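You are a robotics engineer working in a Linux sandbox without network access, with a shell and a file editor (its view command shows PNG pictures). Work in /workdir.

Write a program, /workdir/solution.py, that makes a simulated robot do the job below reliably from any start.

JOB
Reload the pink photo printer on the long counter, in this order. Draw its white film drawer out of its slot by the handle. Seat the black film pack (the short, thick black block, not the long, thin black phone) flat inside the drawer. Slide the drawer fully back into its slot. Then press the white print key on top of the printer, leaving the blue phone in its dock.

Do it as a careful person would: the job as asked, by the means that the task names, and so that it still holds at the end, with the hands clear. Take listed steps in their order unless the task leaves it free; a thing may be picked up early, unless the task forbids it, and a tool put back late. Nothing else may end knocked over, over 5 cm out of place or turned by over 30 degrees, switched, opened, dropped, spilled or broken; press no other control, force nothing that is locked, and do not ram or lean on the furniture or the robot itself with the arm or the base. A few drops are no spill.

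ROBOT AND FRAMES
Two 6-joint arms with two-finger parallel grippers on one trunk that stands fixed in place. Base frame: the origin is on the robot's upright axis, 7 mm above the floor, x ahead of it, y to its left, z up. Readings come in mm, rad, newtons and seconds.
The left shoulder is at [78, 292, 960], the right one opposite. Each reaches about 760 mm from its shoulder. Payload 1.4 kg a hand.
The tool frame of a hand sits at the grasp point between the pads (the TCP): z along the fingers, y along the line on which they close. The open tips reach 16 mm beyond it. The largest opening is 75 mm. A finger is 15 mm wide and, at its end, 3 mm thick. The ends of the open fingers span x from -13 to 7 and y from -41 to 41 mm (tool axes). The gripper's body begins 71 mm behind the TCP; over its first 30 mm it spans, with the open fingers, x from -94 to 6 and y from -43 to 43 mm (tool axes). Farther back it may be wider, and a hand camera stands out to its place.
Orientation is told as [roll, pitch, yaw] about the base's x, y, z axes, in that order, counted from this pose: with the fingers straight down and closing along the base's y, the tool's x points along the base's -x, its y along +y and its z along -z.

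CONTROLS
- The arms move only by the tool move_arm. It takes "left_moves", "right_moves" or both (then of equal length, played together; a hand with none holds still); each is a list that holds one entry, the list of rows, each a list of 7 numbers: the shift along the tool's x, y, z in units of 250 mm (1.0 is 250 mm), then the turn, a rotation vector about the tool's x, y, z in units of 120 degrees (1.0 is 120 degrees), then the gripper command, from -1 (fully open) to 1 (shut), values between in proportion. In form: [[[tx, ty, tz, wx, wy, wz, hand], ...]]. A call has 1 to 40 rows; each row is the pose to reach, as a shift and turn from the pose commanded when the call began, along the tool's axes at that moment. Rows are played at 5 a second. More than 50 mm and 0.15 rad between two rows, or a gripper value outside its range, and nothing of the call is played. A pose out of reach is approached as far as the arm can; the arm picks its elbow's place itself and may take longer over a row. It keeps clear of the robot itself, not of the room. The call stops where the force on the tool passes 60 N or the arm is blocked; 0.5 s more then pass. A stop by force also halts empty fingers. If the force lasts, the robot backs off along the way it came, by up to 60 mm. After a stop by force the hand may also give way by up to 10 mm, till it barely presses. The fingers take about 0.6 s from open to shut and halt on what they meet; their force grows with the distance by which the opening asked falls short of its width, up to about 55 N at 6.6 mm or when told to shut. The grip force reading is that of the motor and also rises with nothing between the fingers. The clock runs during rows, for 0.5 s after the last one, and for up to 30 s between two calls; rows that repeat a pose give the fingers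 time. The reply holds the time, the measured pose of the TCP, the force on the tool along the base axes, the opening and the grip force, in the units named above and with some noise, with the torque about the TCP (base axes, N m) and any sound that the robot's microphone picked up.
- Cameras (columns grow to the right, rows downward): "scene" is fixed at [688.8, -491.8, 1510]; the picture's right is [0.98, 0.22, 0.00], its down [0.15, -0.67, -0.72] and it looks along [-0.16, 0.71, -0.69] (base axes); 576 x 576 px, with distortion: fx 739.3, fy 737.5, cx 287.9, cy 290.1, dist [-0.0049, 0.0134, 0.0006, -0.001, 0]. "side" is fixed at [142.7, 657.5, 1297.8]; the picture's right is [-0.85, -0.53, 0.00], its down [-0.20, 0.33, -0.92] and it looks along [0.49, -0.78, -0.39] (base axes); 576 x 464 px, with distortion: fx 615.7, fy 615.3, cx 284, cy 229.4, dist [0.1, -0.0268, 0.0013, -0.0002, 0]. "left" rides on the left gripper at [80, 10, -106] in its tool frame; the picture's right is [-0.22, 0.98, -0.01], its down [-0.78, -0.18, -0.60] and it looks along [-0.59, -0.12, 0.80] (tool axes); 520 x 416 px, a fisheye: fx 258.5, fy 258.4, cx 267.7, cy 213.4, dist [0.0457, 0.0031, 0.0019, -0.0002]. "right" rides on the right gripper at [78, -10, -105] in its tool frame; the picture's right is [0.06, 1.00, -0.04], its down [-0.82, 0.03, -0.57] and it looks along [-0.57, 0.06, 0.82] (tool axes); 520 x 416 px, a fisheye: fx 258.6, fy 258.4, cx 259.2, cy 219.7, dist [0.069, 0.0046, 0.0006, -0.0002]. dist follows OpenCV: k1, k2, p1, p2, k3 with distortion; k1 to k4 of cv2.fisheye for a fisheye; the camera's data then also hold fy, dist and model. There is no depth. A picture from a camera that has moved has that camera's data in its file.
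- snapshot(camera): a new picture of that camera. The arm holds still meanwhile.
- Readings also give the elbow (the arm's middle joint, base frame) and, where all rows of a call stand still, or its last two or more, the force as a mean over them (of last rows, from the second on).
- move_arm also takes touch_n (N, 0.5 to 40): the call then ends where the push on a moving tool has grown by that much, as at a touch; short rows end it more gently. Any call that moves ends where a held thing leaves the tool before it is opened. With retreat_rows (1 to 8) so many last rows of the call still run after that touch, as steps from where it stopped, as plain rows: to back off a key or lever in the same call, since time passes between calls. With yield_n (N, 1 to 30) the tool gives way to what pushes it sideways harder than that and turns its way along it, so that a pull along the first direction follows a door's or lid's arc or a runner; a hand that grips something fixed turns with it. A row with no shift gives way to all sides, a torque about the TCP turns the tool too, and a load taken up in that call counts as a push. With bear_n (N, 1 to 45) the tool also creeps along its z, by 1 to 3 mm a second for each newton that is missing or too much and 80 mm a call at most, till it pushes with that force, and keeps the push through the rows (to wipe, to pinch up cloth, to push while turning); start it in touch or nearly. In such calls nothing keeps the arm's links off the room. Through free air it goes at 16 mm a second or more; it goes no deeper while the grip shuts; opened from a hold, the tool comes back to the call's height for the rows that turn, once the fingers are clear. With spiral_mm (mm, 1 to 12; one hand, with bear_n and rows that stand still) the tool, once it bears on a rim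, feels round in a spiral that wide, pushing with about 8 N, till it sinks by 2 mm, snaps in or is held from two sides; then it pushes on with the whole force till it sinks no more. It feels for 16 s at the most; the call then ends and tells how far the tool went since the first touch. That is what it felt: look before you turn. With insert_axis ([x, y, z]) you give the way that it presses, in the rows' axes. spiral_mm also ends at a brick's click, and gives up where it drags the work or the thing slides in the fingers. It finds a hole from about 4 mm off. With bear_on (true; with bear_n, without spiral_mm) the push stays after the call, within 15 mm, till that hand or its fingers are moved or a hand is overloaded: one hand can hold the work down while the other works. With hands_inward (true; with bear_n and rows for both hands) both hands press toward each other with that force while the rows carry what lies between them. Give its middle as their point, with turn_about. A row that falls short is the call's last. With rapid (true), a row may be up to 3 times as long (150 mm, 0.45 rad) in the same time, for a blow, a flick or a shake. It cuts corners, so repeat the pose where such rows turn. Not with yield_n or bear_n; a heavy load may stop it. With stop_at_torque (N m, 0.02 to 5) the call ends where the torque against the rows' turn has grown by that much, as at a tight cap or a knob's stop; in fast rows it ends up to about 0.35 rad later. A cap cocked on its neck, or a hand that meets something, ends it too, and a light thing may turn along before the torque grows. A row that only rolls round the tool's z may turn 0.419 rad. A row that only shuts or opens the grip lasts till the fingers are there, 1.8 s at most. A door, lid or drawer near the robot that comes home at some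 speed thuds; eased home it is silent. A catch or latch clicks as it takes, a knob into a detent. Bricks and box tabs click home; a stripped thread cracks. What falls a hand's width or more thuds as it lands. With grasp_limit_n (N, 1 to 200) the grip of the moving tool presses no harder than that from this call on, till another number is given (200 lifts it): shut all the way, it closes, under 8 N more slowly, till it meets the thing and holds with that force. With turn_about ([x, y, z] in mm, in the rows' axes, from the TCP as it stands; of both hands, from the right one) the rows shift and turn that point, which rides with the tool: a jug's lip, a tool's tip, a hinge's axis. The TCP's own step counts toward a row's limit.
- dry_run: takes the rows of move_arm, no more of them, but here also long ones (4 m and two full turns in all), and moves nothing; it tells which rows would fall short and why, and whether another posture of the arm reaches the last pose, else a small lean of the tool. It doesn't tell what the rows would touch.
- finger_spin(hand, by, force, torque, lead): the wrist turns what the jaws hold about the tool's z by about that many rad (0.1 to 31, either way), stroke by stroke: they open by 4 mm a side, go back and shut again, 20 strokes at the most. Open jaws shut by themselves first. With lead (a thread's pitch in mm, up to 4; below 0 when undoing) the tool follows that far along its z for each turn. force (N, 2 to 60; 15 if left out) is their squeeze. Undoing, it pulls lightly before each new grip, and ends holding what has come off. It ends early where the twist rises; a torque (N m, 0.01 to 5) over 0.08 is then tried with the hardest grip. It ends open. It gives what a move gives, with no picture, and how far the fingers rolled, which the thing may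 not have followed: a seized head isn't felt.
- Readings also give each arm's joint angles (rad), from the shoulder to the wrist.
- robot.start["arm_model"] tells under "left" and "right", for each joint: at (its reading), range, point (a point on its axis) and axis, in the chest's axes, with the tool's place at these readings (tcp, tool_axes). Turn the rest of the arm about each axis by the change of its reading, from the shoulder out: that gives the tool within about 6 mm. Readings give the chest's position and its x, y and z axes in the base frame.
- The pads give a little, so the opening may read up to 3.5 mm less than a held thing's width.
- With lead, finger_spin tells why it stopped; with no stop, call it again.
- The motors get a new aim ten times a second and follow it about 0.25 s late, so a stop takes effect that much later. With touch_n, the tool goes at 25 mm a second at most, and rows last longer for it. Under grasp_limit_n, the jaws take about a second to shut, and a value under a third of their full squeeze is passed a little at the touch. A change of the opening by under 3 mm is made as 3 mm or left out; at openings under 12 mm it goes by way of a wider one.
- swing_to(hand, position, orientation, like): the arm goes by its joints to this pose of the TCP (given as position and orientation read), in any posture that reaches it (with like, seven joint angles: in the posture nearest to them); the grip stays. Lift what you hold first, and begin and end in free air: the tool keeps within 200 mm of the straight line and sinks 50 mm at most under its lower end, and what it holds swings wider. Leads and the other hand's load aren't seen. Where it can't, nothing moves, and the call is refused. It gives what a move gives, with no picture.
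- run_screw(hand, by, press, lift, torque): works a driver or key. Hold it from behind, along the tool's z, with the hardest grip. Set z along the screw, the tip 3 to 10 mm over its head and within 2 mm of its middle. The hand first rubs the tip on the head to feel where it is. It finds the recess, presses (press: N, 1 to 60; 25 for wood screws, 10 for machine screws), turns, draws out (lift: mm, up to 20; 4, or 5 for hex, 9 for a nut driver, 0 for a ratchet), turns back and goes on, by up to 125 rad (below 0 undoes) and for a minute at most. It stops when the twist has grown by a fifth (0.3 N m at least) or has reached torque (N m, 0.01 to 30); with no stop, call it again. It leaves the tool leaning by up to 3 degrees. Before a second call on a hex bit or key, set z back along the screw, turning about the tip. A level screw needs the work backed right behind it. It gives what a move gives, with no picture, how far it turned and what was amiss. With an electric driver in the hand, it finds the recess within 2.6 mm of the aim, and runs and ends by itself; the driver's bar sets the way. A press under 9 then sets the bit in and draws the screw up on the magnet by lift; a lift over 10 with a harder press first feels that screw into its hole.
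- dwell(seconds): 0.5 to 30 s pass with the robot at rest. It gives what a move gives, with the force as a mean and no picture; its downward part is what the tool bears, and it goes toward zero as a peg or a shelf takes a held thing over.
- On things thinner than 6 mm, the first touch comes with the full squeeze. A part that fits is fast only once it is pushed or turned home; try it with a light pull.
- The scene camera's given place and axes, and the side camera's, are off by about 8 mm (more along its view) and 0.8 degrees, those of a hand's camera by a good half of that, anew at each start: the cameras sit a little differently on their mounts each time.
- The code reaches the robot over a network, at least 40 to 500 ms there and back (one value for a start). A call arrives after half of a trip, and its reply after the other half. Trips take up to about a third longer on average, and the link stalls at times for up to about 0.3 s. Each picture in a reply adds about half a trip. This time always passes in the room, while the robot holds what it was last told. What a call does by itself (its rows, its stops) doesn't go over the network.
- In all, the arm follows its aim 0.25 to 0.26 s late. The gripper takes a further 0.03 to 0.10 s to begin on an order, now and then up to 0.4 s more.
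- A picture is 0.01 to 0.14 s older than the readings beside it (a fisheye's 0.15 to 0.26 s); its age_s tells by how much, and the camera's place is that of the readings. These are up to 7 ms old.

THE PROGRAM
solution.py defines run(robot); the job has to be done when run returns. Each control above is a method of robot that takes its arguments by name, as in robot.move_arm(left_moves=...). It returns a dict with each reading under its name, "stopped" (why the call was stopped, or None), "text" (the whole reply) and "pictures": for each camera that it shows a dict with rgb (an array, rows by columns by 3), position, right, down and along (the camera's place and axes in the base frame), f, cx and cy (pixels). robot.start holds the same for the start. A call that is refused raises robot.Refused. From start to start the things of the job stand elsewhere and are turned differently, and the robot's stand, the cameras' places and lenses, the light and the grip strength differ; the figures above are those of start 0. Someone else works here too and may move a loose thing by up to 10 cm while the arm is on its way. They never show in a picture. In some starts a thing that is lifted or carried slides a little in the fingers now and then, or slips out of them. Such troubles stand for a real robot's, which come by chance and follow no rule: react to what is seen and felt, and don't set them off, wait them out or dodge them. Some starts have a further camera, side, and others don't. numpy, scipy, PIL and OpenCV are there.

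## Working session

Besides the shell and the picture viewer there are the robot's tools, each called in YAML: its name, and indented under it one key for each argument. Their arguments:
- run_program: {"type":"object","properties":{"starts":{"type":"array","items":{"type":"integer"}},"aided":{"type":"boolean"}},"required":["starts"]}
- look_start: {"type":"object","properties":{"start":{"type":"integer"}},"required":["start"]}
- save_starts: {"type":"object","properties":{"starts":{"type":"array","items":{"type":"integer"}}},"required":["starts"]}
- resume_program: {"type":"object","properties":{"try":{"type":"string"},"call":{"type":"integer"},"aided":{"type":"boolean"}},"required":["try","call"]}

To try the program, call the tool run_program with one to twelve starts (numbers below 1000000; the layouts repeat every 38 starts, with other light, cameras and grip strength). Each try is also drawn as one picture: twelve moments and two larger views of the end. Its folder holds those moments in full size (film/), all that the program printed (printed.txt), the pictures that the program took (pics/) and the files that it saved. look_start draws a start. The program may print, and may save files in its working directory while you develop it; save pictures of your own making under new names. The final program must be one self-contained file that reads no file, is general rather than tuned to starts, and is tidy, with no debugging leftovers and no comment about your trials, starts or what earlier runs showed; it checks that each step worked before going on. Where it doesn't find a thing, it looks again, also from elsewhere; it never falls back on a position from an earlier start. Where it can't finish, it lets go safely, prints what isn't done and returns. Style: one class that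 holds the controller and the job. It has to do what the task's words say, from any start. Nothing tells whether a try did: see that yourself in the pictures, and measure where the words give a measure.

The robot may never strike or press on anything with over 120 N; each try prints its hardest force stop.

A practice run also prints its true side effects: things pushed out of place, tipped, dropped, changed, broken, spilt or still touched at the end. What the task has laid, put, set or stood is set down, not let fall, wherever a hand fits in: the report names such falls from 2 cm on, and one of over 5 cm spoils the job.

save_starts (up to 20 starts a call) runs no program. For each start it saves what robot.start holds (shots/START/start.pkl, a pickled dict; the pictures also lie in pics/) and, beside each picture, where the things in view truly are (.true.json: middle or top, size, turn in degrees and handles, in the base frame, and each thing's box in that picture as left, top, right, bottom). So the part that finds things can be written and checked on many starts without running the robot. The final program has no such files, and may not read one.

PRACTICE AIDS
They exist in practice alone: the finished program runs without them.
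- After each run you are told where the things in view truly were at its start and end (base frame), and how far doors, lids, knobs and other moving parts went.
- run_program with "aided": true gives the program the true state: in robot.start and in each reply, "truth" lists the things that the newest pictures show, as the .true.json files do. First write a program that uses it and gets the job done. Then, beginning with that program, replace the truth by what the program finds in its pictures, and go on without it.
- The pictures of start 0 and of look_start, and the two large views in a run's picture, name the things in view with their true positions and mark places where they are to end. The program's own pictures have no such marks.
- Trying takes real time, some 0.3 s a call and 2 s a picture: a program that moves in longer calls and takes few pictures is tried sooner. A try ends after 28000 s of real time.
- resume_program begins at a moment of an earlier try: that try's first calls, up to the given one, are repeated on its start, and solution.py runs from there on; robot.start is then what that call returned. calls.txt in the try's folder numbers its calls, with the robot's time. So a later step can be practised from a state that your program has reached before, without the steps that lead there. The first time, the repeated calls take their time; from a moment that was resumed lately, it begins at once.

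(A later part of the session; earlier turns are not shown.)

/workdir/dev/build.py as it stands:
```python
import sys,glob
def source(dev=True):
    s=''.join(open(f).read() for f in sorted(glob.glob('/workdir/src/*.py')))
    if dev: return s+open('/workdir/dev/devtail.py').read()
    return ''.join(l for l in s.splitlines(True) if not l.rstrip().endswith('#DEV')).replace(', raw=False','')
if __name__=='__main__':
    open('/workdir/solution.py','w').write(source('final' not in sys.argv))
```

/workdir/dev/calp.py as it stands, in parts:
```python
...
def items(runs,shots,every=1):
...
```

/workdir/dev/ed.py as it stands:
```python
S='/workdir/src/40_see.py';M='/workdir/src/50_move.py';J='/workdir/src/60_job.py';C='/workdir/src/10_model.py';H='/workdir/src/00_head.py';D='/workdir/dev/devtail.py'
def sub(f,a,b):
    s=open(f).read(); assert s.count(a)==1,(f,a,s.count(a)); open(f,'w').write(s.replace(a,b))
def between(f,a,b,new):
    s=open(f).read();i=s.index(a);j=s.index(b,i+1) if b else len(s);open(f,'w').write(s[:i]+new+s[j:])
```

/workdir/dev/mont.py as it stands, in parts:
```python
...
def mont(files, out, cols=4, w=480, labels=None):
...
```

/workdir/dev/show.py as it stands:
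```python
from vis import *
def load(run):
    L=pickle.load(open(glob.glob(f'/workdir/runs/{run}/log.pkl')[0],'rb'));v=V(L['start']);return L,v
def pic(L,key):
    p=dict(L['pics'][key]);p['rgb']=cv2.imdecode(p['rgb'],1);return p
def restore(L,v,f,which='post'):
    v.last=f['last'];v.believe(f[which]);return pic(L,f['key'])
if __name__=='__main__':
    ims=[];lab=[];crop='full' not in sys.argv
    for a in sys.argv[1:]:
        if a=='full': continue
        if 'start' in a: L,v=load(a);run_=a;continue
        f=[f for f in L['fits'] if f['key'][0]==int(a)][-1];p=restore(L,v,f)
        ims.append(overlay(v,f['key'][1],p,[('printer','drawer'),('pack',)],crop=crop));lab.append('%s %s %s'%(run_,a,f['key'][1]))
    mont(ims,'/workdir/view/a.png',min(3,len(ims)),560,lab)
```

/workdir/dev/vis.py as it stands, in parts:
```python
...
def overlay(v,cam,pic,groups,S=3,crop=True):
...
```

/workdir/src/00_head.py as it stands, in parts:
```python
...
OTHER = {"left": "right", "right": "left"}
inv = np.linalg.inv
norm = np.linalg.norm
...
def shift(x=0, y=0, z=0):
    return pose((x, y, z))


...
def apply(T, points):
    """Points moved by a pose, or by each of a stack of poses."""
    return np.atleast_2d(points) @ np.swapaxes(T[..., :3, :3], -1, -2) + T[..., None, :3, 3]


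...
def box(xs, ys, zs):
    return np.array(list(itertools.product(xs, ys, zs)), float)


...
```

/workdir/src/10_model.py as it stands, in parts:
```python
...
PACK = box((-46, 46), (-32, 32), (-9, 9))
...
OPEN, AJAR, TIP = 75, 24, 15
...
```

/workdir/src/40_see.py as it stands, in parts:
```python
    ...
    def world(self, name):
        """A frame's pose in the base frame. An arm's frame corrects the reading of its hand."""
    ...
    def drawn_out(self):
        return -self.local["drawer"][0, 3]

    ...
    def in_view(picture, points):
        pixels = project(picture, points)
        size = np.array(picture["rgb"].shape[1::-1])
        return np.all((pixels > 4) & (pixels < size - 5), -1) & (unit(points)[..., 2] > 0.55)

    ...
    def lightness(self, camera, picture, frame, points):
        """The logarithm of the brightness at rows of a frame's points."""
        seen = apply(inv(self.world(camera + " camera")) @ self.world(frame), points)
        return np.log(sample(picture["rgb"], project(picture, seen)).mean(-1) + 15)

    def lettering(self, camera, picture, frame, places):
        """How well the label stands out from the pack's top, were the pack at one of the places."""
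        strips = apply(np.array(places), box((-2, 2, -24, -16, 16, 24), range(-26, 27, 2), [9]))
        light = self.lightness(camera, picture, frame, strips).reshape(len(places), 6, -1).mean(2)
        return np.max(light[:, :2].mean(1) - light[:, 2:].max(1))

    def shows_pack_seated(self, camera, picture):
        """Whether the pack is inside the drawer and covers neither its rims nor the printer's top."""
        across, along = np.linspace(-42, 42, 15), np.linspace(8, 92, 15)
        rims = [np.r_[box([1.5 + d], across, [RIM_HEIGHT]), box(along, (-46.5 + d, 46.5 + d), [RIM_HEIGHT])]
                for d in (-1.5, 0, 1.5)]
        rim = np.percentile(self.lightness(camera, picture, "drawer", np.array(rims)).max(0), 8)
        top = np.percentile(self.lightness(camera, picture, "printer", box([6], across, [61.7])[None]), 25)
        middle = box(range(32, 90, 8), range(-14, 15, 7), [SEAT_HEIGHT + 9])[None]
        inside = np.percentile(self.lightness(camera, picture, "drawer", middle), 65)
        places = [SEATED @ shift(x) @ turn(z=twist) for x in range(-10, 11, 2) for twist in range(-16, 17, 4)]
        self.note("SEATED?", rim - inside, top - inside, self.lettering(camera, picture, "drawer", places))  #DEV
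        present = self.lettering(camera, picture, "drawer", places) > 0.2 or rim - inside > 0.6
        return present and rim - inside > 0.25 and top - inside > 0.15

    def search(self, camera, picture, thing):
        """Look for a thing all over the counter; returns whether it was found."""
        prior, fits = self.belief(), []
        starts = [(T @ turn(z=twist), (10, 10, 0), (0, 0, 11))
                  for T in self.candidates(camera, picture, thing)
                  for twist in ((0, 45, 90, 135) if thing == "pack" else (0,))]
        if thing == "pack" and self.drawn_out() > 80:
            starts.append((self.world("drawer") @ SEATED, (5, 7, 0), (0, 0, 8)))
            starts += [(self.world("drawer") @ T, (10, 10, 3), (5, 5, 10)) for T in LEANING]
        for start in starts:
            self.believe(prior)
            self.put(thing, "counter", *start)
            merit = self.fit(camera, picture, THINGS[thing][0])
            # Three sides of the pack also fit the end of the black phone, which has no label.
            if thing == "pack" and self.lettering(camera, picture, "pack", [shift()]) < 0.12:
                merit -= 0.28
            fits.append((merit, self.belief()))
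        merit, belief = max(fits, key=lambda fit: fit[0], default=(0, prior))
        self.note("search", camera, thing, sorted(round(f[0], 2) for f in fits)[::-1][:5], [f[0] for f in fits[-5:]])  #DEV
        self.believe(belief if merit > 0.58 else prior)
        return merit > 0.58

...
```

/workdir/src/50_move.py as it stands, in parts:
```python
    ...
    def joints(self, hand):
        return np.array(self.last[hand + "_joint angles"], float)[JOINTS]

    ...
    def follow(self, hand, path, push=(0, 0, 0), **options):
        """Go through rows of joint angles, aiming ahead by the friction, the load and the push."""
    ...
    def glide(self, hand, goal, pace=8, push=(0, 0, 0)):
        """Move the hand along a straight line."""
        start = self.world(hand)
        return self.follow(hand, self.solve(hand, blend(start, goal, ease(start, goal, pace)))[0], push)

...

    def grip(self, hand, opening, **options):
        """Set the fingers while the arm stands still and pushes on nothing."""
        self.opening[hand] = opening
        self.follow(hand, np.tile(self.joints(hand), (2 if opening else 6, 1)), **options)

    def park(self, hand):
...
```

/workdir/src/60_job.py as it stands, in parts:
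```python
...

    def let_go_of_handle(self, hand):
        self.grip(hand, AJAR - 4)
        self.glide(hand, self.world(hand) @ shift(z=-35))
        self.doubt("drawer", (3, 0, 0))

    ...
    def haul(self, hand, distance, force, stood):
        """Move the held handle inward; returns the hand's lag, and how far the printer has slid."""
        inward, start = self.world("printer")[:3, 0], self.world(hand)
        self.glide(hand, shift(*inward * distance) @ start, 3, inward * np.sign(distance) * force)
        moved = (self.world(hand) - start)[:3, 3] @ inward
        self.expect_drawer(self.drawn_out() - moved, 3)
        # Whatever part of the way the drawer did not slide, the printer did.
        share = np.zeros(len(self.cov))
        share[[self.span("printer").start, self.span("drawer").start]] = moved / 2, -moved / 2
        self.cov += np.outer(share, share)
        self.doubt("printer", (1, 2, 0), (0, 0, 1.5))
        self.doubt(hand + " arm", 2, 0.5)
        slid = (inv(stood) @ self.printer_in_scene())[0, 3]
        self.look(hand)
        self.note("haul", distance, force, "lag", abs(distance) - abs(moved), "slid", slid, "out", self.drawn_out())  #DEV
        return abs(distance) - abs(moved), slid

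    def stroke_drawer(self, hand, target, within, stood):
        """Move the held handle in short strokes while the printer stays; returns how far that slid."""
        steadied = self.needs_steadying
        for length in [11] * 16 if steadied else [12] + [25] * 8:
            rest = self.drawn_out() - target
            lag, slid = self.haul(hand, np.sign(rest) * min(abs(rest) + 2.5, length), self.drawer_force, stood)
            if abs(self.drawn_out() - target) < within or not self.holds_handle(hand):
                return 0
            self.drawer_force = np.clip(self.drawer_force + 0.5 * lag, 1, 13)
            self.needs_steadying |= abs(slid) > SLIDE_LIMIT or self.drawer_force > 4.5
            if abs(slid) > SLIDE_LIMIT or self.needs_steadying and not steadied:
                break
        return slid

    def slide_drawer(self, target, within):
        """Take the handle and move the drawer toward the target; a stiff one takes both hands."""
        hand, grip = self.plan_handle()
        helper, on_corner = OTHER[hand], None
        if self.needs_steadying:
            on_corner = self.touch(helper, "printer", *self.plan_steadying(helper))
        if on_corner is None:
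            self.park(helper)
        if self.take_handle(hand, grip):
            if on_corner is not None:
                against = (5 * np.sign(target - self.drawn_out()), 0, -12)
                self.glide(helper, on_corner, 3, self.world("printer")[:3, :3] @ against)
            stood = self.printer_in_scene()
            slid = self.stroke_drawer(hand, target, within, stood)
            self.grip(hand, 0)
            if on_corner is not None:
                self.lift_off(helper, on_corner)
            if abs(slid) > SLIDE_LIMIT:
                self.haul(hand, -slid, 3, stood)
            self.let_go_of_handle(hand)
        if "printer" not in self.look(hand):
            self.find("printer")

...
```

```bash
cd /workdir/dev && python3 - <<'E'
from ed import *
sub(M,'''    def grip(self, hand, opening, **options):
        """Set the fingers while the arm stands still and pushes on nothing."""
        self.opening[hand] = opening
        self.follow(hand, np.tile(self.joints(hand), (2 if opening else 6, 1)), **options)
''','''    def grip(self, hand, opening, push=(0, 0, 0), **options):
        """Set the fingers while the arm stands still."""
        self.opening[hand] = opening
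        self.follow(hand, np.tile(self.joints(hand), (2 if opening else 6, 1)), push, **options)
''')
sub(J,'''    def let_go_of_handle(self, hand):
        self.grip(hand, AJAR - 4)
''','''    def let_go_of_handle(self, hand, push=(0, 0, 0)):
        self.grip(hand, AJAR - 4, push)
''')
sub(J,'''        self.glide(hand, shift(*inward * distance) @ start, 3, inward * np.sign(distance) * force)
''','''        pace = 3 if abs(distance) > 10 else 1
        self.glide(hand, shift(*inward * distance) @ start, pace, inward * np.sign(distance) * force)
''')
sub(J,'''            rest = self.drawn_out() - target
            lag, slid = self.haul(hand, np.sign(rest) * min(abs(rest) + 2.5, length), self.drawer_force, stood)
''','''            rest = self.drawn_out() - target
            # The last bit is a stroke of its own, which eases the drawer against its stop.
            stroke = min(abs(rest) - 4, length) if abs(rest) > 7.5 else abs(rest) + 2.5
            lag, slid = self.haul(hand, np.sign(rest) * stroke, self.drawer_force, stood)
''')
sub(J,'''        helper, on_corner = OTHER[hand], None
''','''        helper, on_corner = OTHER[hand], None
        onward = self.world("printer")[:3, 0] * np.sign(self.drawn_out() - target)
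''')
sub(J,'''                against = (5 * np.sign(target - self.drawn_out()), 0, -12)
                self.glide(helper, on_corner, 3, self.world("printer")[:3, :3] @ against)
''','''                self.glide(helper, on_corner, 3, -5 * onward + (0, 0, -12))
''')
sub(J,'''            self.grip(hand, 0)
            if on_corner is not None:
''','''            self.grip(hand, 0, 1.5 * onward)
            if on_corner is not None:
''')
sub(J,'''                self.haul(hand, -slid, 3, stood)
            self.let_go_of_handle(hand)
''','''                self.haul(hand, -slid, 3, stood)
            self.let_go_of_handle(hand, 1.5 * onward)
''')
# search
sub(S,'''    def shows_pack_seated(self, camera, picture):''','''    def looks_like_pack(self, camera, picture):
        """Whether the fitted block is wholly in view and has an even top with a label, unlike the phone."""
        corners = apply(inv(self.world(camera + " camera")) @ self.world("pack"), PACK)
        top = self.lightness(camera, picture, "pack", box((-38, -30, -22, 22, 30, 38), range(-24, 25, 8), [9])[None])
        return (self.in_view(picture, corners).sum() >= 7 and np.ptp(np.percentile(top, (10, 90))) < 0.55
                and self.lettering(camera, picture, "pack", [shift()]) > 0.12)

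    def shows_pack_seated(self, camera, picture):''')
sub(S,'''            # Three sides of the pack also fit the end of the black phone, which has no label.
            if thing == "pack" and self.lettering(camera, picture, "pack", [shift()]) < 0.12:
                merit -= 0.28
''','''            if thing == "pack" and not self.looks_like_pack(camera, picture):
                merit -= 0.34
''')
E
cat tsearch.py; python3 - <<'E'
import pickle,numpy as np
R=pickle.load(open('/workdir/dev/false.pkl','rb'))
for run,key,kind,W,fs in R:
    t=[f for f in fs if np.linalg.norm((f['W']-W)[:2])<8]
    if kind=='pos' and t:
        ok=lambda f:f['let']>.12 and f['vis']>=7 and f['spread']<.55
        f=max(t,key=lambda f:f['m']-.34*(not ok(f)))
        if not ok(f): print(run,key,{k:np.round(x,2) for k,x in f.items() if k not in 'KW'})
E
```

```text
from vis import *
from multiprocessing import Pool
def job(i):
    st,T=shot(i);v=V(st);out=[]
    for h in HANDS: v.fit(h,st['pictures'][h],[h],.4)
    P,s=tprinter(T);K=tpack(T);b0=v.belief()
    for thing,G in (('printer',P),('pack',K)):
        for c,p in st['pictures'].items():
            v.believe(b0)
            if thing=='pack':
                v.put('counter',None,shift(z=P[2,3]),(0,0,4),0);v.put('printer','counter',P,(5,5,0),(0,0,1));v.put('drawer','printer',P,0,0);v.fit(c,p,('printer','drawer'))
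            b=v.belief();v.scores=[];t=time.time();C=v.candidates(c,p,thing);t=time.time()-t;R=[]
            for X,sc in zip(C,v.scores):
                v.believe(b);v.put(thing,'counter',X,(9,9,0),(0,0,7))
                if thing=='printer': v.put('drawer','printer',X,(2,0,0),0)
                for n in v.chain(c+' camera')+['counter']: v.cov[v.span(n)]=0;v.cov[:,v.span(n)]=0
                v.doubt('counter',(0,0,8))
                m=v.fit(c,p,THINGS[thing][0],0.01);e=norm(v.world(thing)[:2,3]-G[:2,3])
                n=len(v.dev[0]['w']) if v.dev else 0
                R.append((sc,m,n,e))
            out.append((i,thing,c,R,t))
    return out
if __name__=='__main__':
    O=sum(Pool(2).map(job,list(range(20))+list(range(38,58))),[]);pickle.dump(O,open('/tmp/search.pkl','wb'))
    for thing in THINGS:
        for cs in (('scene',),('side',),HANDS):
            lim=60 if cs==HANDS else 40;print(thing,cs)
            print(' '.join('%d:%s/%s'%(i,'%02d(%d)'%max([(100*r[1],r[2]) for r in R if r[3]<lim],default=(0,0)),'%02d(%d)'%max([(100*r[1],r[2]) for r in R if r[3]>=lim],default=(0,0))) for i,t,c,R,_ in O if t==thing and c in cs))
    print(np.mean([o[4] for o in O]))
010_start10 (23, 'left') {'m': np.float64(0.97), 'let': np.float64(0.07), 'n': np.int64(38), 'dark': np.float64(0.36), 'spread': np.float64(0.29), 'vis': np.int64(8), 'dist': np.float64(210.52)}
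010_start10 (7, 'left') {'m': np.float64(0.88), 'let': np.float64(0.69), 'n': np.int64(38), 'dark': np.float64(0.66), 'spread': np.float64(0.14), 'vis': np.int64(5), 'dist': np.float64(262.18)}
010_start7 (24, 'right') {'m': np.float64(0.93), 'let': np.float64(0.61), 'n': np.int64(99), 'dark': np.float64(0.4), 'spread': np.float64(0.3), 'vis': np.int64(6), 'dist': np.float64(138.24)}
010_start9 (9, 'right') {'m': np.float64(0.68), 'let': np.float64(0.66), 'n': np.int64(60), 'dark': np.float64(0.68), 'spread': np.float64(1.48), 'vis': np.int64(4), 'dist': np.float64(153.63)}
026_start14 (36, 'left') {'m': np.float64(0.93), 'let': np.float64(0.1), 'n': np.int64(17), 'dark': np.float64(0.24), 'spread': np.float64(0.37), 'vis': np.int64(8), 'dist': np.float64(321.3)}
026_start15 (38, 'left') {'m': np.float64(0.91), 'let': np.float64(-0.23), 'n': np.int64(24), 'dark': np.float64(0.34), 'spread': np.float64(0.33), 'vis': np.int64(8), 'dist': np.float64(248.48)}
026_start8 (7, 'scene') {'m': np.float64(0.87), 'let': np.float64(0.52), 'n': np.int64(35), 'dark': np.float64(0.63), 'spread': np.float64(0.96), 'vis': np.int64(8), 'dist': np.float64(988.24)}
```

```bash
cd /workdir/dev && python3 - <<'E'
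from ed import *
between(S,"    def looks_like_pack(","    def shows_pack_seated(",'''    def misgivings(self, camera, picture):
        """How many signs speak against the fitted block being the pack: cut off, patchy, no label."""
        corners = apply(inv(self.world(camera + " camera")) @ self.world("pack"), PACK)
        plain = box((-38, -30, -22, 22, 30, 38), range(-24, 25, 8), [9])
        spread = np.ptp(np.percentile(self.lightness(camera, picture, "pack", plain[None]), (10, 90)))
        return np.count_nonzero([self.in_view(picture, corners).sum() < 7, spread > 0.55,
                                 self.lettering(camera, picture, "pack", [shift()]) < 0.12])

''')
sub(S,'''            if thing == "pack" and not self.looks_like_pack(camera, picture):
                merit -= 0.34
''','''            if thing == "pack":
                merit -= 0.28 * self.misgivings(camera, picture)
''')
E
python3 build.py; cd ..; grep -E "load|at pack|grip (left|right)|steer|travel" runs/026_start14/notes.txt | sed -n 1,40p | cut -c1-150; sed -n 48,68p runs/026_start14/calls.txt | cut -c1-120
```

```text
0 0s travel right [490.0 -170.0 1010.0] [61]
2 5s travel left [490.0 170.0 1010.0] [156]
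4 9s travel right [340.0 -410.0 1010.0] [164]
5 13s travel left [688.5 80.9 876.6] [14]
14 26s steer [2.1 0.58]
16 30s     grip left 0 w 6.2 moved [-0.20 0.30 -0.30]
33 50s     grip left 0 w 6.1 moved [0.60 0.60 0.20]
34 53s     grip left 20 w 20.1 moved [0.30 1.5 -0.20]
36 54s load left [-22.0 0.00 9.6] 46.0 4
36 54s travel left [515.1 -100.1 878.3] [-13 3]
47 72s steer [2.1 0.54]
48 74s at pack [0.45 -0.57 0.46]
49 77s     grip left 0 w 63.3 moved [1.0 -0.50 -1.5]
50 78s travel left [673.0 57.5 866.9] [-10 0]
58 88s steer [0.90 1.3]
61 91s steer [1.6 0.29]
63 93s steer [1.8 0.38]
65 96s     grip left 72 w 72.3 moved [1.1 -1.1 -0.70]
66 99s travel left [644.2 58.2 916.7] [5]
68 100s travel left [577.0 80.5 878.4] [0]
74 111s steer [1.8 0.36]
76 116s     grip left 0 w 6.2 moved [-0.90 -0.90 -1.0]
93 135s     grip left 0 w 6.1 moved [-0.50 -0.50 -0.70]
94 137s     grip left 20 w 20.1 moved [-0.50 0.80 -1.7]
96 138s travel left [687.2 82.4 876.3] [7]
104 148s steer [1.6 0.68]
107 154s     grip left 0 w 6.2 moved [0.00 0.00 0.00]
112 159s     grip left 0 w 6.1 moved [-1.1 -1.7 -0.20]
113 161s     grip left 20 w 20.1 moved [0.80 0.20 -0.20]
115 163s travel left [744.2 25.9 905.3] [-21 -6 -2]
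128 179s steer [2.6 0.49]
135 192s travel left [340.0 410.0 1010.0] [-11 -11 -2]
48 74.4 s move_arm
49 76.6 s move_arm
50 78.3 s move_arm
51 81.5 s move_arm
52 81.8 s snapshot
53 83.3 s move_arm
54 84.8 s move_arm
55 86.1 s move_arm
56 86.3 s snapshot
57 87.9 s move_arm
58 88.1 s snapshot
59 89.7 s move_arm
60 91.1 s move_arm
61 91.3 s snapshot
62 92.9 s move_arm
63 93.1 s snapshot
64 94.9 s move_arm
65 96.2 s move_arm
66 98.6 s move_arm
67 100.1 s move_arm
68 100.4 s snapshot
```

run_program:
  starts: [16,17,18,19,0,5]

```text
start 16: the program ran to its end; ended at 276 s after 142 calls; force stops 0; side effects: none; picture: runs/027_start16/film.png
truly, at the start (base frame, mm): film drawer middle [785.0, 66.0, 820.0], slid to 0.0 (shut 0.0, open 110.0); film pack middle [649.0, 22.0, 812.0], turned -9.0 degrees; photo printer print key middle [761.0, 20.0, 866.0], slid to -0.0 (shut 0.0, open 3.0); mobile phone middle [575.0, -357.0, 807.0], turned 79.0 degrees; card pouch middle [533.0, -520.0, 803.0], turned 107.0 degrees; ballpoint pen middle [549.0, -313.0, 565.0], turned 175.0 degrees; ballpoint pen middle [550.0, -280.0, 565.0], turned 180.0 degrees; ballpoint pen middle [549.0, -346.0, 565.0], turned 178.0 degrees; ballpoint pen middle [550.0, -247.0, 565.0], turned 179.0 degrees; ballpoint pen middle [548.0, -379.0, 565.0], turned -178.0 degrees; ballpoint pen middle [551.0, -214.0, 565.0], turned -178.0 degrees; ballpoint pen middle [551.0, -181.0, 565.0], turned -179.0 degrees; second counter top drawer middle [632.0, -172.0, 611.0], slid to 81.2 (shut 0.0, open 448.0); ballpoint pen middle [552.0, -148.0, 565.0], turned 175.0 degrees; ballpoint pen middle [552.0, -115.0, 565.0], turned 175.0 degrees; card pouch middle [574.0, -662.0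, 803.0], turned 64.0 degrees
truly, at the end (base frame, mm): film drawer middle [786.0, 66.0, 820.0], slid to 0.5 (shut 0.0, open 110.0); film pack middle [790.0, 65.0, 825.0], turned -89.0 degrees; photo printer print key middle [762.0, 20.0, 866.0], slid to -0.0 (shut 0.0, open 3.0); card pouch middle [533.0, -520.0, 803.0], turned 107.0 degrees; mobile phone middle [575.0, -357.0, 807.0], turned 79.0 degrees; trip form middle [605.0, 489.0, 803.0], its own corners [[677.0, 595.0, 803.0], [530.0, 592.0, 803.0], [533.0, 382.0, 803.0], [681.0, 385.0, 803.0]], 100% lying open; card pouch middle [574.0, -662.0, 803.0], turned 64.0 degrees; filament printer switch middle [713.0, -588.0, 854.0], slid to 0.0 (shut 0.0, open 12.0)
truly, parts that move: film drawer slides from 0 (shut) to 110 (open) mm: 0 at the start, 0 to 110 on the way, 0.5 at the end; photo printer print key slides from 0 (shut) to 3 (open) mm: -0 at the start, -0 to 3 on the way, -0 at the end; second counter top drawer slides from 0 (shut) to 448 (open) mm: 81.2 at the start, 81.2 to 81.2 on the way, 81.2 at the end; printer bed slides from -50 (shut) to 65 (open) mm: 0 at the start, 0 to 0 on the way, 0 at the end; filament printer switch slides from 0 (shut) to 12 (open) mm: 0 at the start, 0 to 0 on the way, 0 at the end
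Done: find the printer and the pack
Done: draw out the drawer
Done: seat the film pack
Done: shut the drawer
Done: press the print key
calls 142 pics 58 cpu 15 P [735.2 63.1 810.5 -2.0] out 0.86 K drawer [57.3 -0.00 22.0] [0.00 -0.00 -0.00]

start 17: the program ran to its end; ended at 75 s after 49 calls; force stops 0; side effects: none; picture: runs/027_start17/film.png
truly, at the start (base frame, mm): film drawer middle [769.0, 41.0, 819.0], slid to 0.0 (shut 0.0, open 110.0); film pack middle [637.0, -111.0, 810.0], turned 25.0 degrees; film drawer top [772.0, 41.0, 814.0], turned -87.0 degrees; photo printer print key middle [747.0, -6.0, 865.0], slid to -0.0 (shut 0.0, open 3.0)
truly, at the end (base frame, mm): film drawer middle [769.0, 41.0, 819.0], slid to 0.0 (shut 0.0, open 110.0); film pack middle [665.0, -57.0, 810.0], turned 26.0 degrees; photo printer print key middle [747.0, -6.0, 865.0], slid to -0.0 (shut 0.0, open 3.0); trip form middle [558.0, 450.0, 802.0], its own corners [[623.0, 562.0, 802.0], [475.0, 548.0, 802.0], [494.0, 339.0, 802.0], [642.0, 352.0, 802.0]], 100% lying open; mobile phone middle [597.0, -380.0, 806.0], turned 91.0 degrees; card pouch middle [597.0, -524.0, 802.0], turned 116.0 degrees; paper stack middle [564.0, 711.0, 807.0], turned -2.0 degrees
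truly, parts that move: film drawer slides from 0 (shut) to 110 (open) mm: 0 at the start, 0 to 0 on the way, 0 at the end; photo printer print key slides from 0 (shut) to 3 (open) mm: -0 at the start, -0 to -0 on the way, -0 at the end; second counter top drawer slides from 0 (shut) to 448 (open) mm: 72.5 at the start, 72.5 to 72.5 on the way, 72.5 at the end
Done: find the printer and the pack
Not done: draw out the drawer, seat the film pack, shut the drawer, press the print key (the pack can't be brought to where it can be loaded)
calls 49 pics 33 cpu 23 P [722.2 28.5 804.8 2.0] out -0.00 K counter [-55.6 -94.3 9.0] [-0.00 0.00 -67.0]

start 18: the program ran to its end; ended at 194 s after 142 calls; force stops 0; side effects: none; picture: runs/027_start18/film.png
truly, at the start (base frame, mm): film drawer middle [774.0, 168.0, 816.0], slid to 0.0 (shut 0.0, open 110.0); film pack middle [604.0, 133.0, 808.0], turned -67.0 degrees; photo printer print key middle [756.0, 120.0, 863.0], slid to -0.0 (shut 0.0, open 3.0); mobile phone middle [632.0, -264.0, 804.0], turned 157.0 degrees; card pouch middle [625.0, -406.0, 800.0], turned 61.0 degrees; card pouch middle [662.0, -518.0, 800.0], turned 100.0 degrees; filament printer switch middle [791.0, -489.0, 850.0], slid to 0.0 (shut 0.0, open 12.0)
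truly, at the end (base frame, mm): film drawer middle [775.0, 168.0, 816.0], slid to 0.3 (shut 0.0, open 110.0); film pack middle [775.0, 167.0, 821.0], turned -84.0 degrees; film drawer top [779.0, 169.0, 812.0], turned -84.0 degrees; photo printer print key middle [757.0, 120.0, 863.0], slid to -0.0 (shut 0.0, open 3.0); trip form middle [539.0, 563.0, 800.0], its own corners [[596.0, 678.0, 799.0], [449.0, 655.0, 800.0], [482.0, 448.0, 800.0], [628.0, 471.0, 800.0]], 100% lying open; card pouch middle [625.0, -406.0, 800.0], turned 61.0 degrees; mobile phone middle [632.0, -264.0, 804.0], turned 157.0 degrees; card pouch middle [662.0, -518.0, 800.0], turned 100.0 degrees
truly, parts that move: film drawer slides from 0 (shut) to 110 (open) mm: 0 at the start, 0 to 110 on the way, 0.3 at the end; photo printer print key slides from 0 (shut) to 3 (open) mm: -0 at the start, -0 to 3 on the way, -0 at the end; filament printer switch slides from 0 (shut) to 12 (open) mm: 0 at the start, 0 to 0 on the way, 0 at the end; printer bed slides from -50 (shut) to 65 (open) mm: 0 at the start, 0 to 0 on the way, 0 at the end; second counter top drawer slides from 0 (shut) to 448 (open) mm: 25.8 at the start, 25.8 to 25.8 on the way, 25.8 at the end; printer gantry slides from 0 (shut) to 66 (open) mm: 0.1 at the start, 0.1 to 0.1 on the way, 0.1 at the end
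Done: find the printer and the pack
Done: draw out the drawer
Done: seat the film pack
Done: shut the drawer
Done: press the print key
calls 142 pics 61 cpu 16 P [721.0 157.9 806.2 6.1] out 0.62 K drawer [57.2 0.00 22.0] [0.00 -0.00 -0.00]

start 19: the program ran to its end; ended at 188 s after 124 calls; force stops 0; side effects: none; picture: runs/027_start19/film.png
truly, at the start (base frame, mm): film drawer middle [769.0, 2.0, 825.0], slid to 0.0 (shut 0.0, open 110.0); film pack middle [540.0, 26.0, 816.0], turned -166.0 degrees; photo printer print key middle [742.0, -42.0, 871.0], slid to -0.0 (shut 0.0, open 3.0); mobile phone middle [536.0, -403.0, 812.0], turned 90.0 degrees; card pouch middle [502.0, -518.0, 808.0], turned 85.0 degrees; trip form middle [617.0, 436.0, 808.0], its own corners [[696.0, 537.0, 808.0], [548.0, 544.0, 808.0], [538.0, 334.0, 808.0], [686.0, 328.0, 808.0]], 100% lying open; card pouch middle [491.0, -647.0, 808.0], turned 85.0 degrees; second counter top drawer middle [682.0, -231.0, 616.0], slid to 0.0 (shut 0.0, open 448.0); printer bed middle [763.0, -484.0, 868.0], slid to 0.0 (shut -50.0, open 65.0); filament printer switch middle [655.0, -646.0, 858.0], slid to 0.0 (shut 0.0, open 12.0)
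truly, at the end (base frame, mm): film drawer middle [770.0, 2.0, 825.0], slid to 0.8 (shut 0.0, open 110.0); film pack middle [770.0, 2.0, 829.0], turned -96.0 degrees; photo printer print key middle [743.0, -42.0, 871.0], slid to -0.0 (shut 0.0, open 3.0); mobile phone middle [536.0, -403.0, 812.0], turned 90.0 degrees; card pouch middle [502.0, -518.0, 808.0], turned 85.0 degrees; trip form middle [617.0, 436.0, 808.0], its own corners [[696.0, 537.0, 808.0], [548.0, 544.0, 808.0], [538.0, 334.0, 808.0], [686.0, 328.0, 808.0]], 100% lying open; card pouch middle [491.0, -647.0, 808.0], turned 85.0 degrees; filament printer switch middle [655.0, -646.0, 858.0], slid to 0.0 (shut 0.0, open 12.0)
truly, parts that move: film drawer slides from 0 (shut) to 110 (open) mm: 0 at the start, 0 to 110 on the way, 0.8 at the end; photo printer print key slides from 0 (shut) to 3 (open) mm: -0 at the start, -0 to 3 on the way, -0 at the end; second counter top drawer slides from 0 (shut) to 448 (open) mm: 0 at the start, 0 to 0 on the way, 0 at the end; printer bed slides from -50 (shut) to 65 (open) mm: 0 at the start, 0 to 0 on the way, 0 at the end; filament printer switch slides from 0 (shut) to 12 (open) mm: 0 at the start, 0 to 0 on the way, 0 at the end; printer gantry slides from 0 (shut) to 66 (open) mm: 0.1 at the start, 0.1 to 0.1 on the way, 0.1 at the end; print head slides from -65 (shut) to 80 (open) mm: 0 at the start, 0 to 0 on the way, 0 at the end
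Done: find the printer and the pack
Done: draw out the drawer
Done: seat the film pack
Done: shut the drawer
Done: press the print key
calls 124 pics 53 cpu 12 P [720.1 11.4 807.6 -5.9] out 0.76 K drawer [56.8 0.00 22.0] [0.00 -0.00 -0.00]

start 0: the program ran to its end; ended at 188 s after 126 calls; force stops 0; side effects: none; picture: runs/027_start0/film.png
truly, at the start (base frame, mm): film drawer middle [778.0, 96.0, 810.0], slid to 0.0 (shut 0.0, open 110.0); film pack middle [590.0, 70.0, 802.0], turned -13.0 degrees; photo printer print key middle [757.0, 48.0, 857.0], slid to -0.0 (shut 0.0, open 3.0)
truly, at the end (base frame, mm): film drawer middle [778.0, 96.0, 810.0], slid to 0.8 (shut 0.0, open 110.0); film pack middle [780.0, 96.0, 815.0], turned -88.0 degrees; film drawer top [781.0, 96.0, 806.0], turned -87.0 degrees; photo printer print key middle [757.0, 49.0, 857.0], slid to -0.0 (shut 0.0, open 3.0); trip form middle [563.0, 502.0, 793.0], its own corners [[626.0, 614.0, 793.0], [479.0, 599.0, 793.0], [500.0, 390.0, 793.0], [647.0, 405.0, 794.0]], 100% lying open; card pouch middle [590.0, -458.0, 793.0], turned 94.0 degrees; mobile phone middle [605.0, -346.0, 798.0], turned 94.0 degrees; card pouch middle [598.0, -588.0, 793.0], turned 94.0 degrees
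truly, parts that move: film drawer slides from 0 (shut) to 110 (open) mm: 0 at the start, 0 to 110 on the way, 0.8 at the end; photo printer print key slides from 0 (shut) to 3 (open) mm: -0 at the start, -0 to 3 on the way, -0 at the end; printer bed slides from -50 (shut) to 65 (open) mm: 0 at the start, 0 to 0 on the way, 0 at the end; second counter top drawer slides from 0 (shut) to 448 (open) mm: 0 at the start, 0 to 0 on the way, 0 at the end
Done: find the printer and the pack
Done: draw out the drawer
Done: seat the film pack
Done: shut the drawer
Done: press the print key
calls 126 pics 54 cpu 12 P [717.9 94.9 799.3 2.5] out 0.86 K drawer [57.0 0.00 22.0] [0.00 0.00 0.00]

start 5: the program ran to its end; ended at 179 s after 123 calls; force stops 0; side effects: none; picture: runs/027_start5/film.png
truly, at the start (base frame, mm): film drawer middle [755.0, -15.0, 813.0], slid to 0.0 (shut 0.0, open 110.0); film pack middle [620.0, -24.0, 805.0], turned 139.0 degrees; photo printer print key middle [729.0, -59.0, 859.0], slid to -0.0 (shut 0.0, open 3.0); mobile phone middle [531.0, -423.0, 800.0], turned 94.0 degrees
truly, at the end (base frame, mm): film drawer middle [756.0, -15.0, 813.0], slid to 0.5 (shut 0.0, open 110.0); film pack middle [756.0, -14.0, 818.0], turned 87.0 degrees; photo printer print key middle [730.0, -59.0, 859.0], slid to -0.0 (shut 0.0, open 3.0); mobile phone middle [531.0, -423.0, 800.0], turned 94.0 degrees; card pouch middle [501.0, -542.0, 796.0], turned 87.0 degrees; trip form middle [592.0, 415.0, 796.0], its own corners [[668.0, 518.0, 796.0], [520.0, 521.0, 796.0], [516.0, 311.0, 796.0], [663.0, 308.0, 796.0]], 100% lying open; card pouch middle [494.0, -672.0, 796.0], turned 87.0 degrees; filament printer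 switch middle [658.0, -666.0, 847.0], slid to 0.0 (shut 0.0, open 12.0); paper stack middle [626.0, 673.0, 801.0], turned -8.0 degrees
truly, parts that move: film drawer slides from 0 (shut) to 110 (open) mm: 0 at the start, 0 to 110 on the way, 0.5 at the end; photo printer print key slides from 0 (shut) to 3 (open) mm: -0 at the start, -0 to 3 on the way, -0 at the end; second counter top drawer slides from 0 (shut) to 448 (open) mm: 0 at the start, 0 to 0 on the way, 0 at the end; printer bed slides from -50 (shut) to 65 (open) mm: 0 at the start, 0 to 0 on the way, 0 at the end; printer gantry slides from 0 (shut) to 66 (open) mm: 0.1 at the start, 0.1 to 0.1 on the way, 0.1 at the end; filament printer switch slides from 0 (shut) to 12 (open) mm: 0 at the start, 0 to 0 on the way, 0 at the end
Done: find the printer and the pack
Done: draw out the drawer
Done: seat the film pack
Done: shut the drawer
Done: press the print key
calls 123 pics 59 cpu 16 P [702.8 -13.9 799.7 -4.4] out 0.35 K drawer [57.1 0.00 22.0] [-0.00 -0.00 -0.00]
```

```bash
cd /workdir && cut -c1-190 runs/027_start17/notes.txt | head -120
```

```text
0 0s   fit left left OK 0.80 98
0 0s   fit right right OK 0.60 94
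0 0s search scene printer [0.83] [0.83]
0 0s   found True P [724.4 42.6 805.5 1.5] out -0.00 K counter [-725.3 -23.6 4200.0] [0.00 0.00 -1.5]
0 0s   fit scene printer OK 0.88 291 P [724.3 43.1 805.0 1.5] out -0.00
0 0s search scene pack [0.84 0.79 -0.07 -0.20 -0.24] [-0.07 -0.28 -0.56 -0.84 -0.56]
0 0s   found True P [725.1 39.0 804.6 1.5] out 0.00 K counter [-86.1 -147.2 9.0] [0.00 0.00 -68.2]
0 0s   fit scene printer OK 0.87 289 P [725.2 39.0 804.8 1.5] out -0.00
0 0s   fit side printer OK 0.89 231 P [721.3 36.3 805.8 2.1] out 0.00
0 0s travel right [490.0 -170.0 1010.0] [46]
2 5s   fit right right OK 0.71 88
2 5s   fit right printer OK 0.76 157 P [721.1 36.2 805.1 2.2] out 0.00 arm [0.49 0.66 2.9]
2 5s   fit right pack OK 0.92 43 K counter [-86.0 -146.4 9.0] [0.00 -0.00 -67.7]
2 5s travel left [490.0 170.0 1010.0] [143]
4 8s   fit left left OK 0.71 99
4 8s   fit left printer OK 0.86 207 P [720.6 37.0 804.1 2.1] out 0.00 arm [2.9 -3.3 3.1]
4 8s   fit left pack OK 0.93 32 K counter [-85.3 -147.1 9.0] [0.00 0.00 -67.3]
4 8s ready 124.0 1.1 False
4 8s transfer 137.7 right [0.00 0.00 14.6] 45.6
4 8s touch 0.38
4 8s travel left [340.0 410.0 1010.0] [154]
5 14s travel right [626.0 -120.4 893.5] [16]
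7 20s   fit right printer OK 0.81 257 P [720.2 37.7 804.1 2.1] out 0.00 arm [2.0 -7.9 -0.79]
7 20s   fit right pack NO 0.13 55 K counter [-85.2 -147.4 9.0] [0.00 0.00 -67.2]
8 20s   fit right printer OK 0.81 256 P [720.2 37.8 804.1 2.1] out 0.00 arm [2.0 -8.0 -0.68]
8 20s   fit right pack OK 0.65 53 K counter [-55.7 -95.8 9.0] [0.00 0.00 -65.3]
8 20s ready 123.1 1.1 True
8 20s transfer 164.5 left [-25.0 0.00 14.6] 45.6
8 20s touch 0.44
8 20s travel right [649.6 -71.3 891.2] [26]
10 23s   fit right printer OK 0.81 319 P [720.2 36.7 804.3 2.2] out 0.00 arm [1.6 -7.8 -1.1]
10 23s   fit right pack OK 0.62 82 K counter [-56.0 -94.5 9.0] [0.00 0.00 -66.9]
11 26s     glide right [660.9 -64.0 849.0] err [2.5 0.82 3.8] 0.53 q 0.76 w 0.00
14 30s     trim 3 err [-0.33 0.12 0.98] 0.33
15 30s   fit right printer OK 0.82 297 P [720.0 36.5 804.3 2.2] out 0.00 arm [1.6 -7.6 -1.7]
15 30s   fit right pack NO 0.55 87 K counter [-55.9 -94.5 9.0] [0.00 0.00 -66.9]
16 30s   fit right printer OK 0.81 297 P [720.1 36.5 804.3 2.2] out 0.00 arm [1.6 -7.5 -1.8]
16 30s   fit right pack NO 0.56 87 K counter [-56.0 -94.4 9.0] [0.00 0.00 -66.9]
17 30s   fit right printer OK 0.81 297 P [720.1 36.4 804.3 2.3] out 0.00 arm [1.6 -7.5 -1.8]
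17 30s search right pack [0.54 0.51 -0.28 -0.28 -0.28] [-0.84 -0.56 -0.56 -0.56 -0.56]
17 30s   found False P [720.1 36.4 804.3 2.3] out 0.00 K counter [-56.0 -94.3 9.0] [0.00 0.00 -66.9]
18 30s   fit scene printer OK 0.84 289 P [720.6 37.1 804.3 2.0] out 0.00
18 30s search scene pack [0.75 0.64 -0.10 -0.12 -0.23] [-0.10 -0.56 -0.56 -0.84 -0.56]
18 30s   found True P [721.0 35.0 804.4 2.0] out 0.00 K counter [-55.6 -94.2 9.0] [-0.00 0.00 -67.1]
18 30s ready 132.8 1.1 True
18 30s transfer 169.2 left [-25.0 0.00 14.6] 45.6
18 30s touch 0.48
18 30s travel right [650.2 -71.5 891.3] [16]
20 36s   fit right printer OK 0.81 312 P [721.1 34.7 804.4 2.0] out 0.00 arm [1.0 -7.1 -1.8]
20 36s   fit right pack OK 0.65 81 K counter [-56.0 -94.7 9.0] [-0.00 0.00 -66.9]
21 38s     glide right [661.5 -65.8 849.1] err [-0.03 1.5 -0.18] 0.37 q 0.77 w 0.00
22 38s   fit right printer OK 0.81 299 P [721.0 34.6 804.4 2.0] out 0.00 arm [1.3 -7.2 -1.2]
22 38s   fit right pack NO 0.56 87 K counter [-55.9 -94.7 9.0] [-0.00 0.00 -66.9]
23 38s   fit right printer OK 0.80 299 P [721.1 34.5 804.4 2.0] out 0.00 arm [1.3 -7.1 -1.3]
23 38s   fit right pack NO 0.54 87 K counter [-56.0 -94.5 9.0] [-0.00 0.00 -66.9]
24 38s   fit right printer OK 0.82 298 P [721.1 34.5 804.4 2.0] out 0.00 arm [1.3 -7.1 -1.3]
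24 38s search right pack [0.54 0.35 0.26 0.24 0.23] [0.04 -0.56 -0.56 -0.56 -0.56]
24 38s   found False P [721.1 34.5 804.4 2.0] out 0.00 K counter [-56.0 -94.5 9.0] [-0.00 0.00 -66.9]
25 38s   fit scene printer OK 0.84 289 P [721.0 34.9 804.4 2.0] out 0.00
25 38s search scene pack [0.75 0.66 -0.07 -0.23 -0.23] [-0.07 -0.56 -0.56 -0.84 -0.56]
25 38s   found True P [721.2 33.3 804.5 2.0] out 0.00 K counter [-55.5 -94.2 9.0] [-0.00 0.00 -67.0]
25 38s ready 133.0 1.1 True
25 38s transfer 169.6 left [-25.0 0.00 14.6] 45.6
25 38s touch 0.47
25 38s travel right [650.5 -73.2 891.4] [16]
27 44s   fit right printer OK 0.81 309 P [721.3 33.2 804.5 2.0] out 0.00 arm [1.1 -8.0 -1.7]
27 44s   fit right pack OK 0.65 81 K counter [-56.0 -94.6 9.0] [-0.00 0.00 -67.0]
28 46s     glide right [661.6 -67.1 849.2] err [1.8 -0.05 1.5] 0.49 q 0.77 w 0.00
29 48s     trim 1 err [-0.93 1.0 -0.61] 0.28
30 48s   fit right printer OK 0.83 295 P [721.0 33.5 804.5 2.0] out 0.00 arm [2.4 -11.2 -1.2]
30 48s   fit right pack NO 0.57 85 K counter [-55.7 -95.0 9.0] [-0.00 0.00 -67.0]
31 48s   fit right printer OK 0.82 295 P [721.0 33.6 804.5 1.9] out 0.00 arm [2.4 -11.2 -1.2]
31 48s   fit right pack NO 0.56 85 K counter [-55.7 -95.1 9.0] [-0.00 0.00 -67.0]
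32 48s   fit right printer OK 0.84 293 P [721.1 33.3 804.5 2.0] out 0.00 arm [2.4 -11.1 -1.3]
32 48s search right pack [0.55 0.38 0.18 0.06 -0.28] [-0.84 0.18 0.38 -0.56 0.06]
32 48s   found False P [721.1 33.3 804.5 2.0] out 0.00 K counter [-55.8 -94.8 9.0] [-0.00 0.00 -67.0]
33 48s   fit scene printer OK 0.84 289 P [721.2 33.3 804.5 2.0] out -0.00
33 48s search scene pack [0.75 0.58 -0.07 -0.09 -0.23] [-0.07 -0.56 -0.56 -0.84 -0.56]
33 48s   found True P [721.7 31.5 804.6 2.0] out -0.00 K counter [-55.2 -94.1 9.0] [-0.00 0.00 -67.7]
33 48s ready 138.0 1.1 True
33 48s transfer 172.8 left [-25.0 0.00 14.6] 45.6
33 48s touch 0.46
33 48s travel right [651.3 -74.7 891.5] [16]
35 54s   fit right printer OK 0.80 308 P [721.7 31.4 804.6 2.1] out -0.00 arm [2.7 -12.5 -1.7]
35 54s   fit right pack OK 0.64 83 K counter [-56.0 -94.1 9.0] [-0.00 0.00 -66.9]
36 56s     glide right [662.2 -68.5 849.3] err [1.7 0.35 -0.08] 0.28 q 0.77 w 0.00
37 56s   fit right printer OK 0.79 299 P [721.7 31.3 804.6 2.1] out -0.00 arm [2.7 -12.1 -0.77]
37 56s   fit right pack NO 0.57 87 K counter [-56.0 -93.9 9.0] [-0.00 0.00 -66.9]
38 56s   fit right printer OK 0.79 299 P [721.7 31.2 804.6 2.1] out -0.00 arm [2.7 -12.0 -0.88]
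38 56s   fit right pack NO 0.55 87 K counter [-56.0 -93.9 9.0] [-0.00 0.00 -66.9]
39 56s   fit right printer OK 0.79 299 P [721.7 31.2 804.6 2.1] out -0.00 arm [2.7 -12.0 -0.92]
39 56s search right pack [0.54 0.29 0.27 0.22 0.15] [0.13 -0.84 -0.84 -0.84 -0.84]
39 56s   found False P [721.7 31.2 804.6 2.1] out -0.00 K counter [-56.0 -93.9 9.0] [-0.00 0.00 -66.9]
40 56s   fit scene printer OK 0.84 289 P [721.7 31.5 804.6 2.0] out -0.00
40 56s search scene pack [0.75 -0.10 -0.24 -0.27 -0.28] [-0.27 -0.56 -0.56 -0.84 -0.56]
40 56s   found True P [721.8 30.1 804.7 2.0] out -0.00 K counter [-55.6 -94.2 9.0] [-0.00 0.00 -67.1]
40 56s ready 133.2 1.1 True
40 56s transfer 169.8 left [-25.0 0.00 14.6] 45.6
40 56s touch 0.45
40 56s travel right [651.0 -76.3 891.6] [16]
42 62s   fit right printer OK 0.81 304 P [721.9 29.9 804.7 2.0] out -0.00 arm [2.2 -12.3 -1.1]
42 62s   fit right pack OK 0.65 83 K counter [-55.8 -94.5 9.0] [-0.00 0.00 -66.8]
43 64s     glide right [662.3 -70.3 849.4] err [0.91 1.9 2.1] 0.56 q 0.79 w 0.00
44 65s     trim 1 err [0.41 -0.07 0.20] 0.26
45 65s   fit right printer OK 0.83 298 P [721.9 29.8 804.7 1.9] out -0.00 arm [2.1 -11.7 -0.97]
45 65s   fit right pack NO 0.58 87 K counter [-55.8 -94.4 9.0] [-0.00 0.00 -66.8]
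46 65s   fit right printer OK 0.84 297 P [721.8 29.7 804.7 1.9] out -0.00 arm [2.1 -11.6 -1.1]
46 65s   fit right pack NO 0.57 87 K counter [-55.7 -94.3 9.0] [-0.00 0.00 -66.8]
47 65s   fit right printer OK 0.84 298 P [721.9 29.7 804.7 1.9] out -0.00 arm [2.1 -11.6 -1.2]
47 65s search right pack [0.54 0.36 0.28 0.13 0.09] [0.13 -0.84 -0.84 -0.84 -0.84]
47 65s   found False P [721.9 29.7 804.7 1.9] out -0.00 K counter [-55.8 -94.3 9.0] [-0.00 0.00 -66.8]
48 65s   fit scene printer OK 0.84 288 P [721.8 30.0 804.7 2.0] out -0.00
48 65s search scene pack [0.76 0.66 -0.02 -0.09 -0.12] [-0.09 -0.02 -0.56 -0.56 -0.56]
48 65s   found True P [722.2 28.5 804.8 2.0] out -0.00 K counter [-55.6 -94.3 9.0] [-0.00 0.00 -67.0]
48 65s travel right [340.0 -410.0 1010.0] [1]
```

```bash
cd /workdir/dev && python3 - <<'E'
from show import *
L,v=load('027_start17');ims=[];lab=[]
for n in (10,15,18):
    f=[f for f in L['fits'] if f['key'][0]==n][-1];p=restore(L,v,f)
    im=overlay(v,f['key'][1],p,[('pack',)],S=4,crop=True);ims.append(im);lab.append(str(f['key']))
f=[f for f in L['fits'] if f['key'][0]==15][-1];p=restore(L,v,f);ims.append(p['rgb'][...,::-1].copy());lab.append('full')
mont(ims,'/workdir/view/a.png',2,700,lab)
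E
```

```text
(no output)
```

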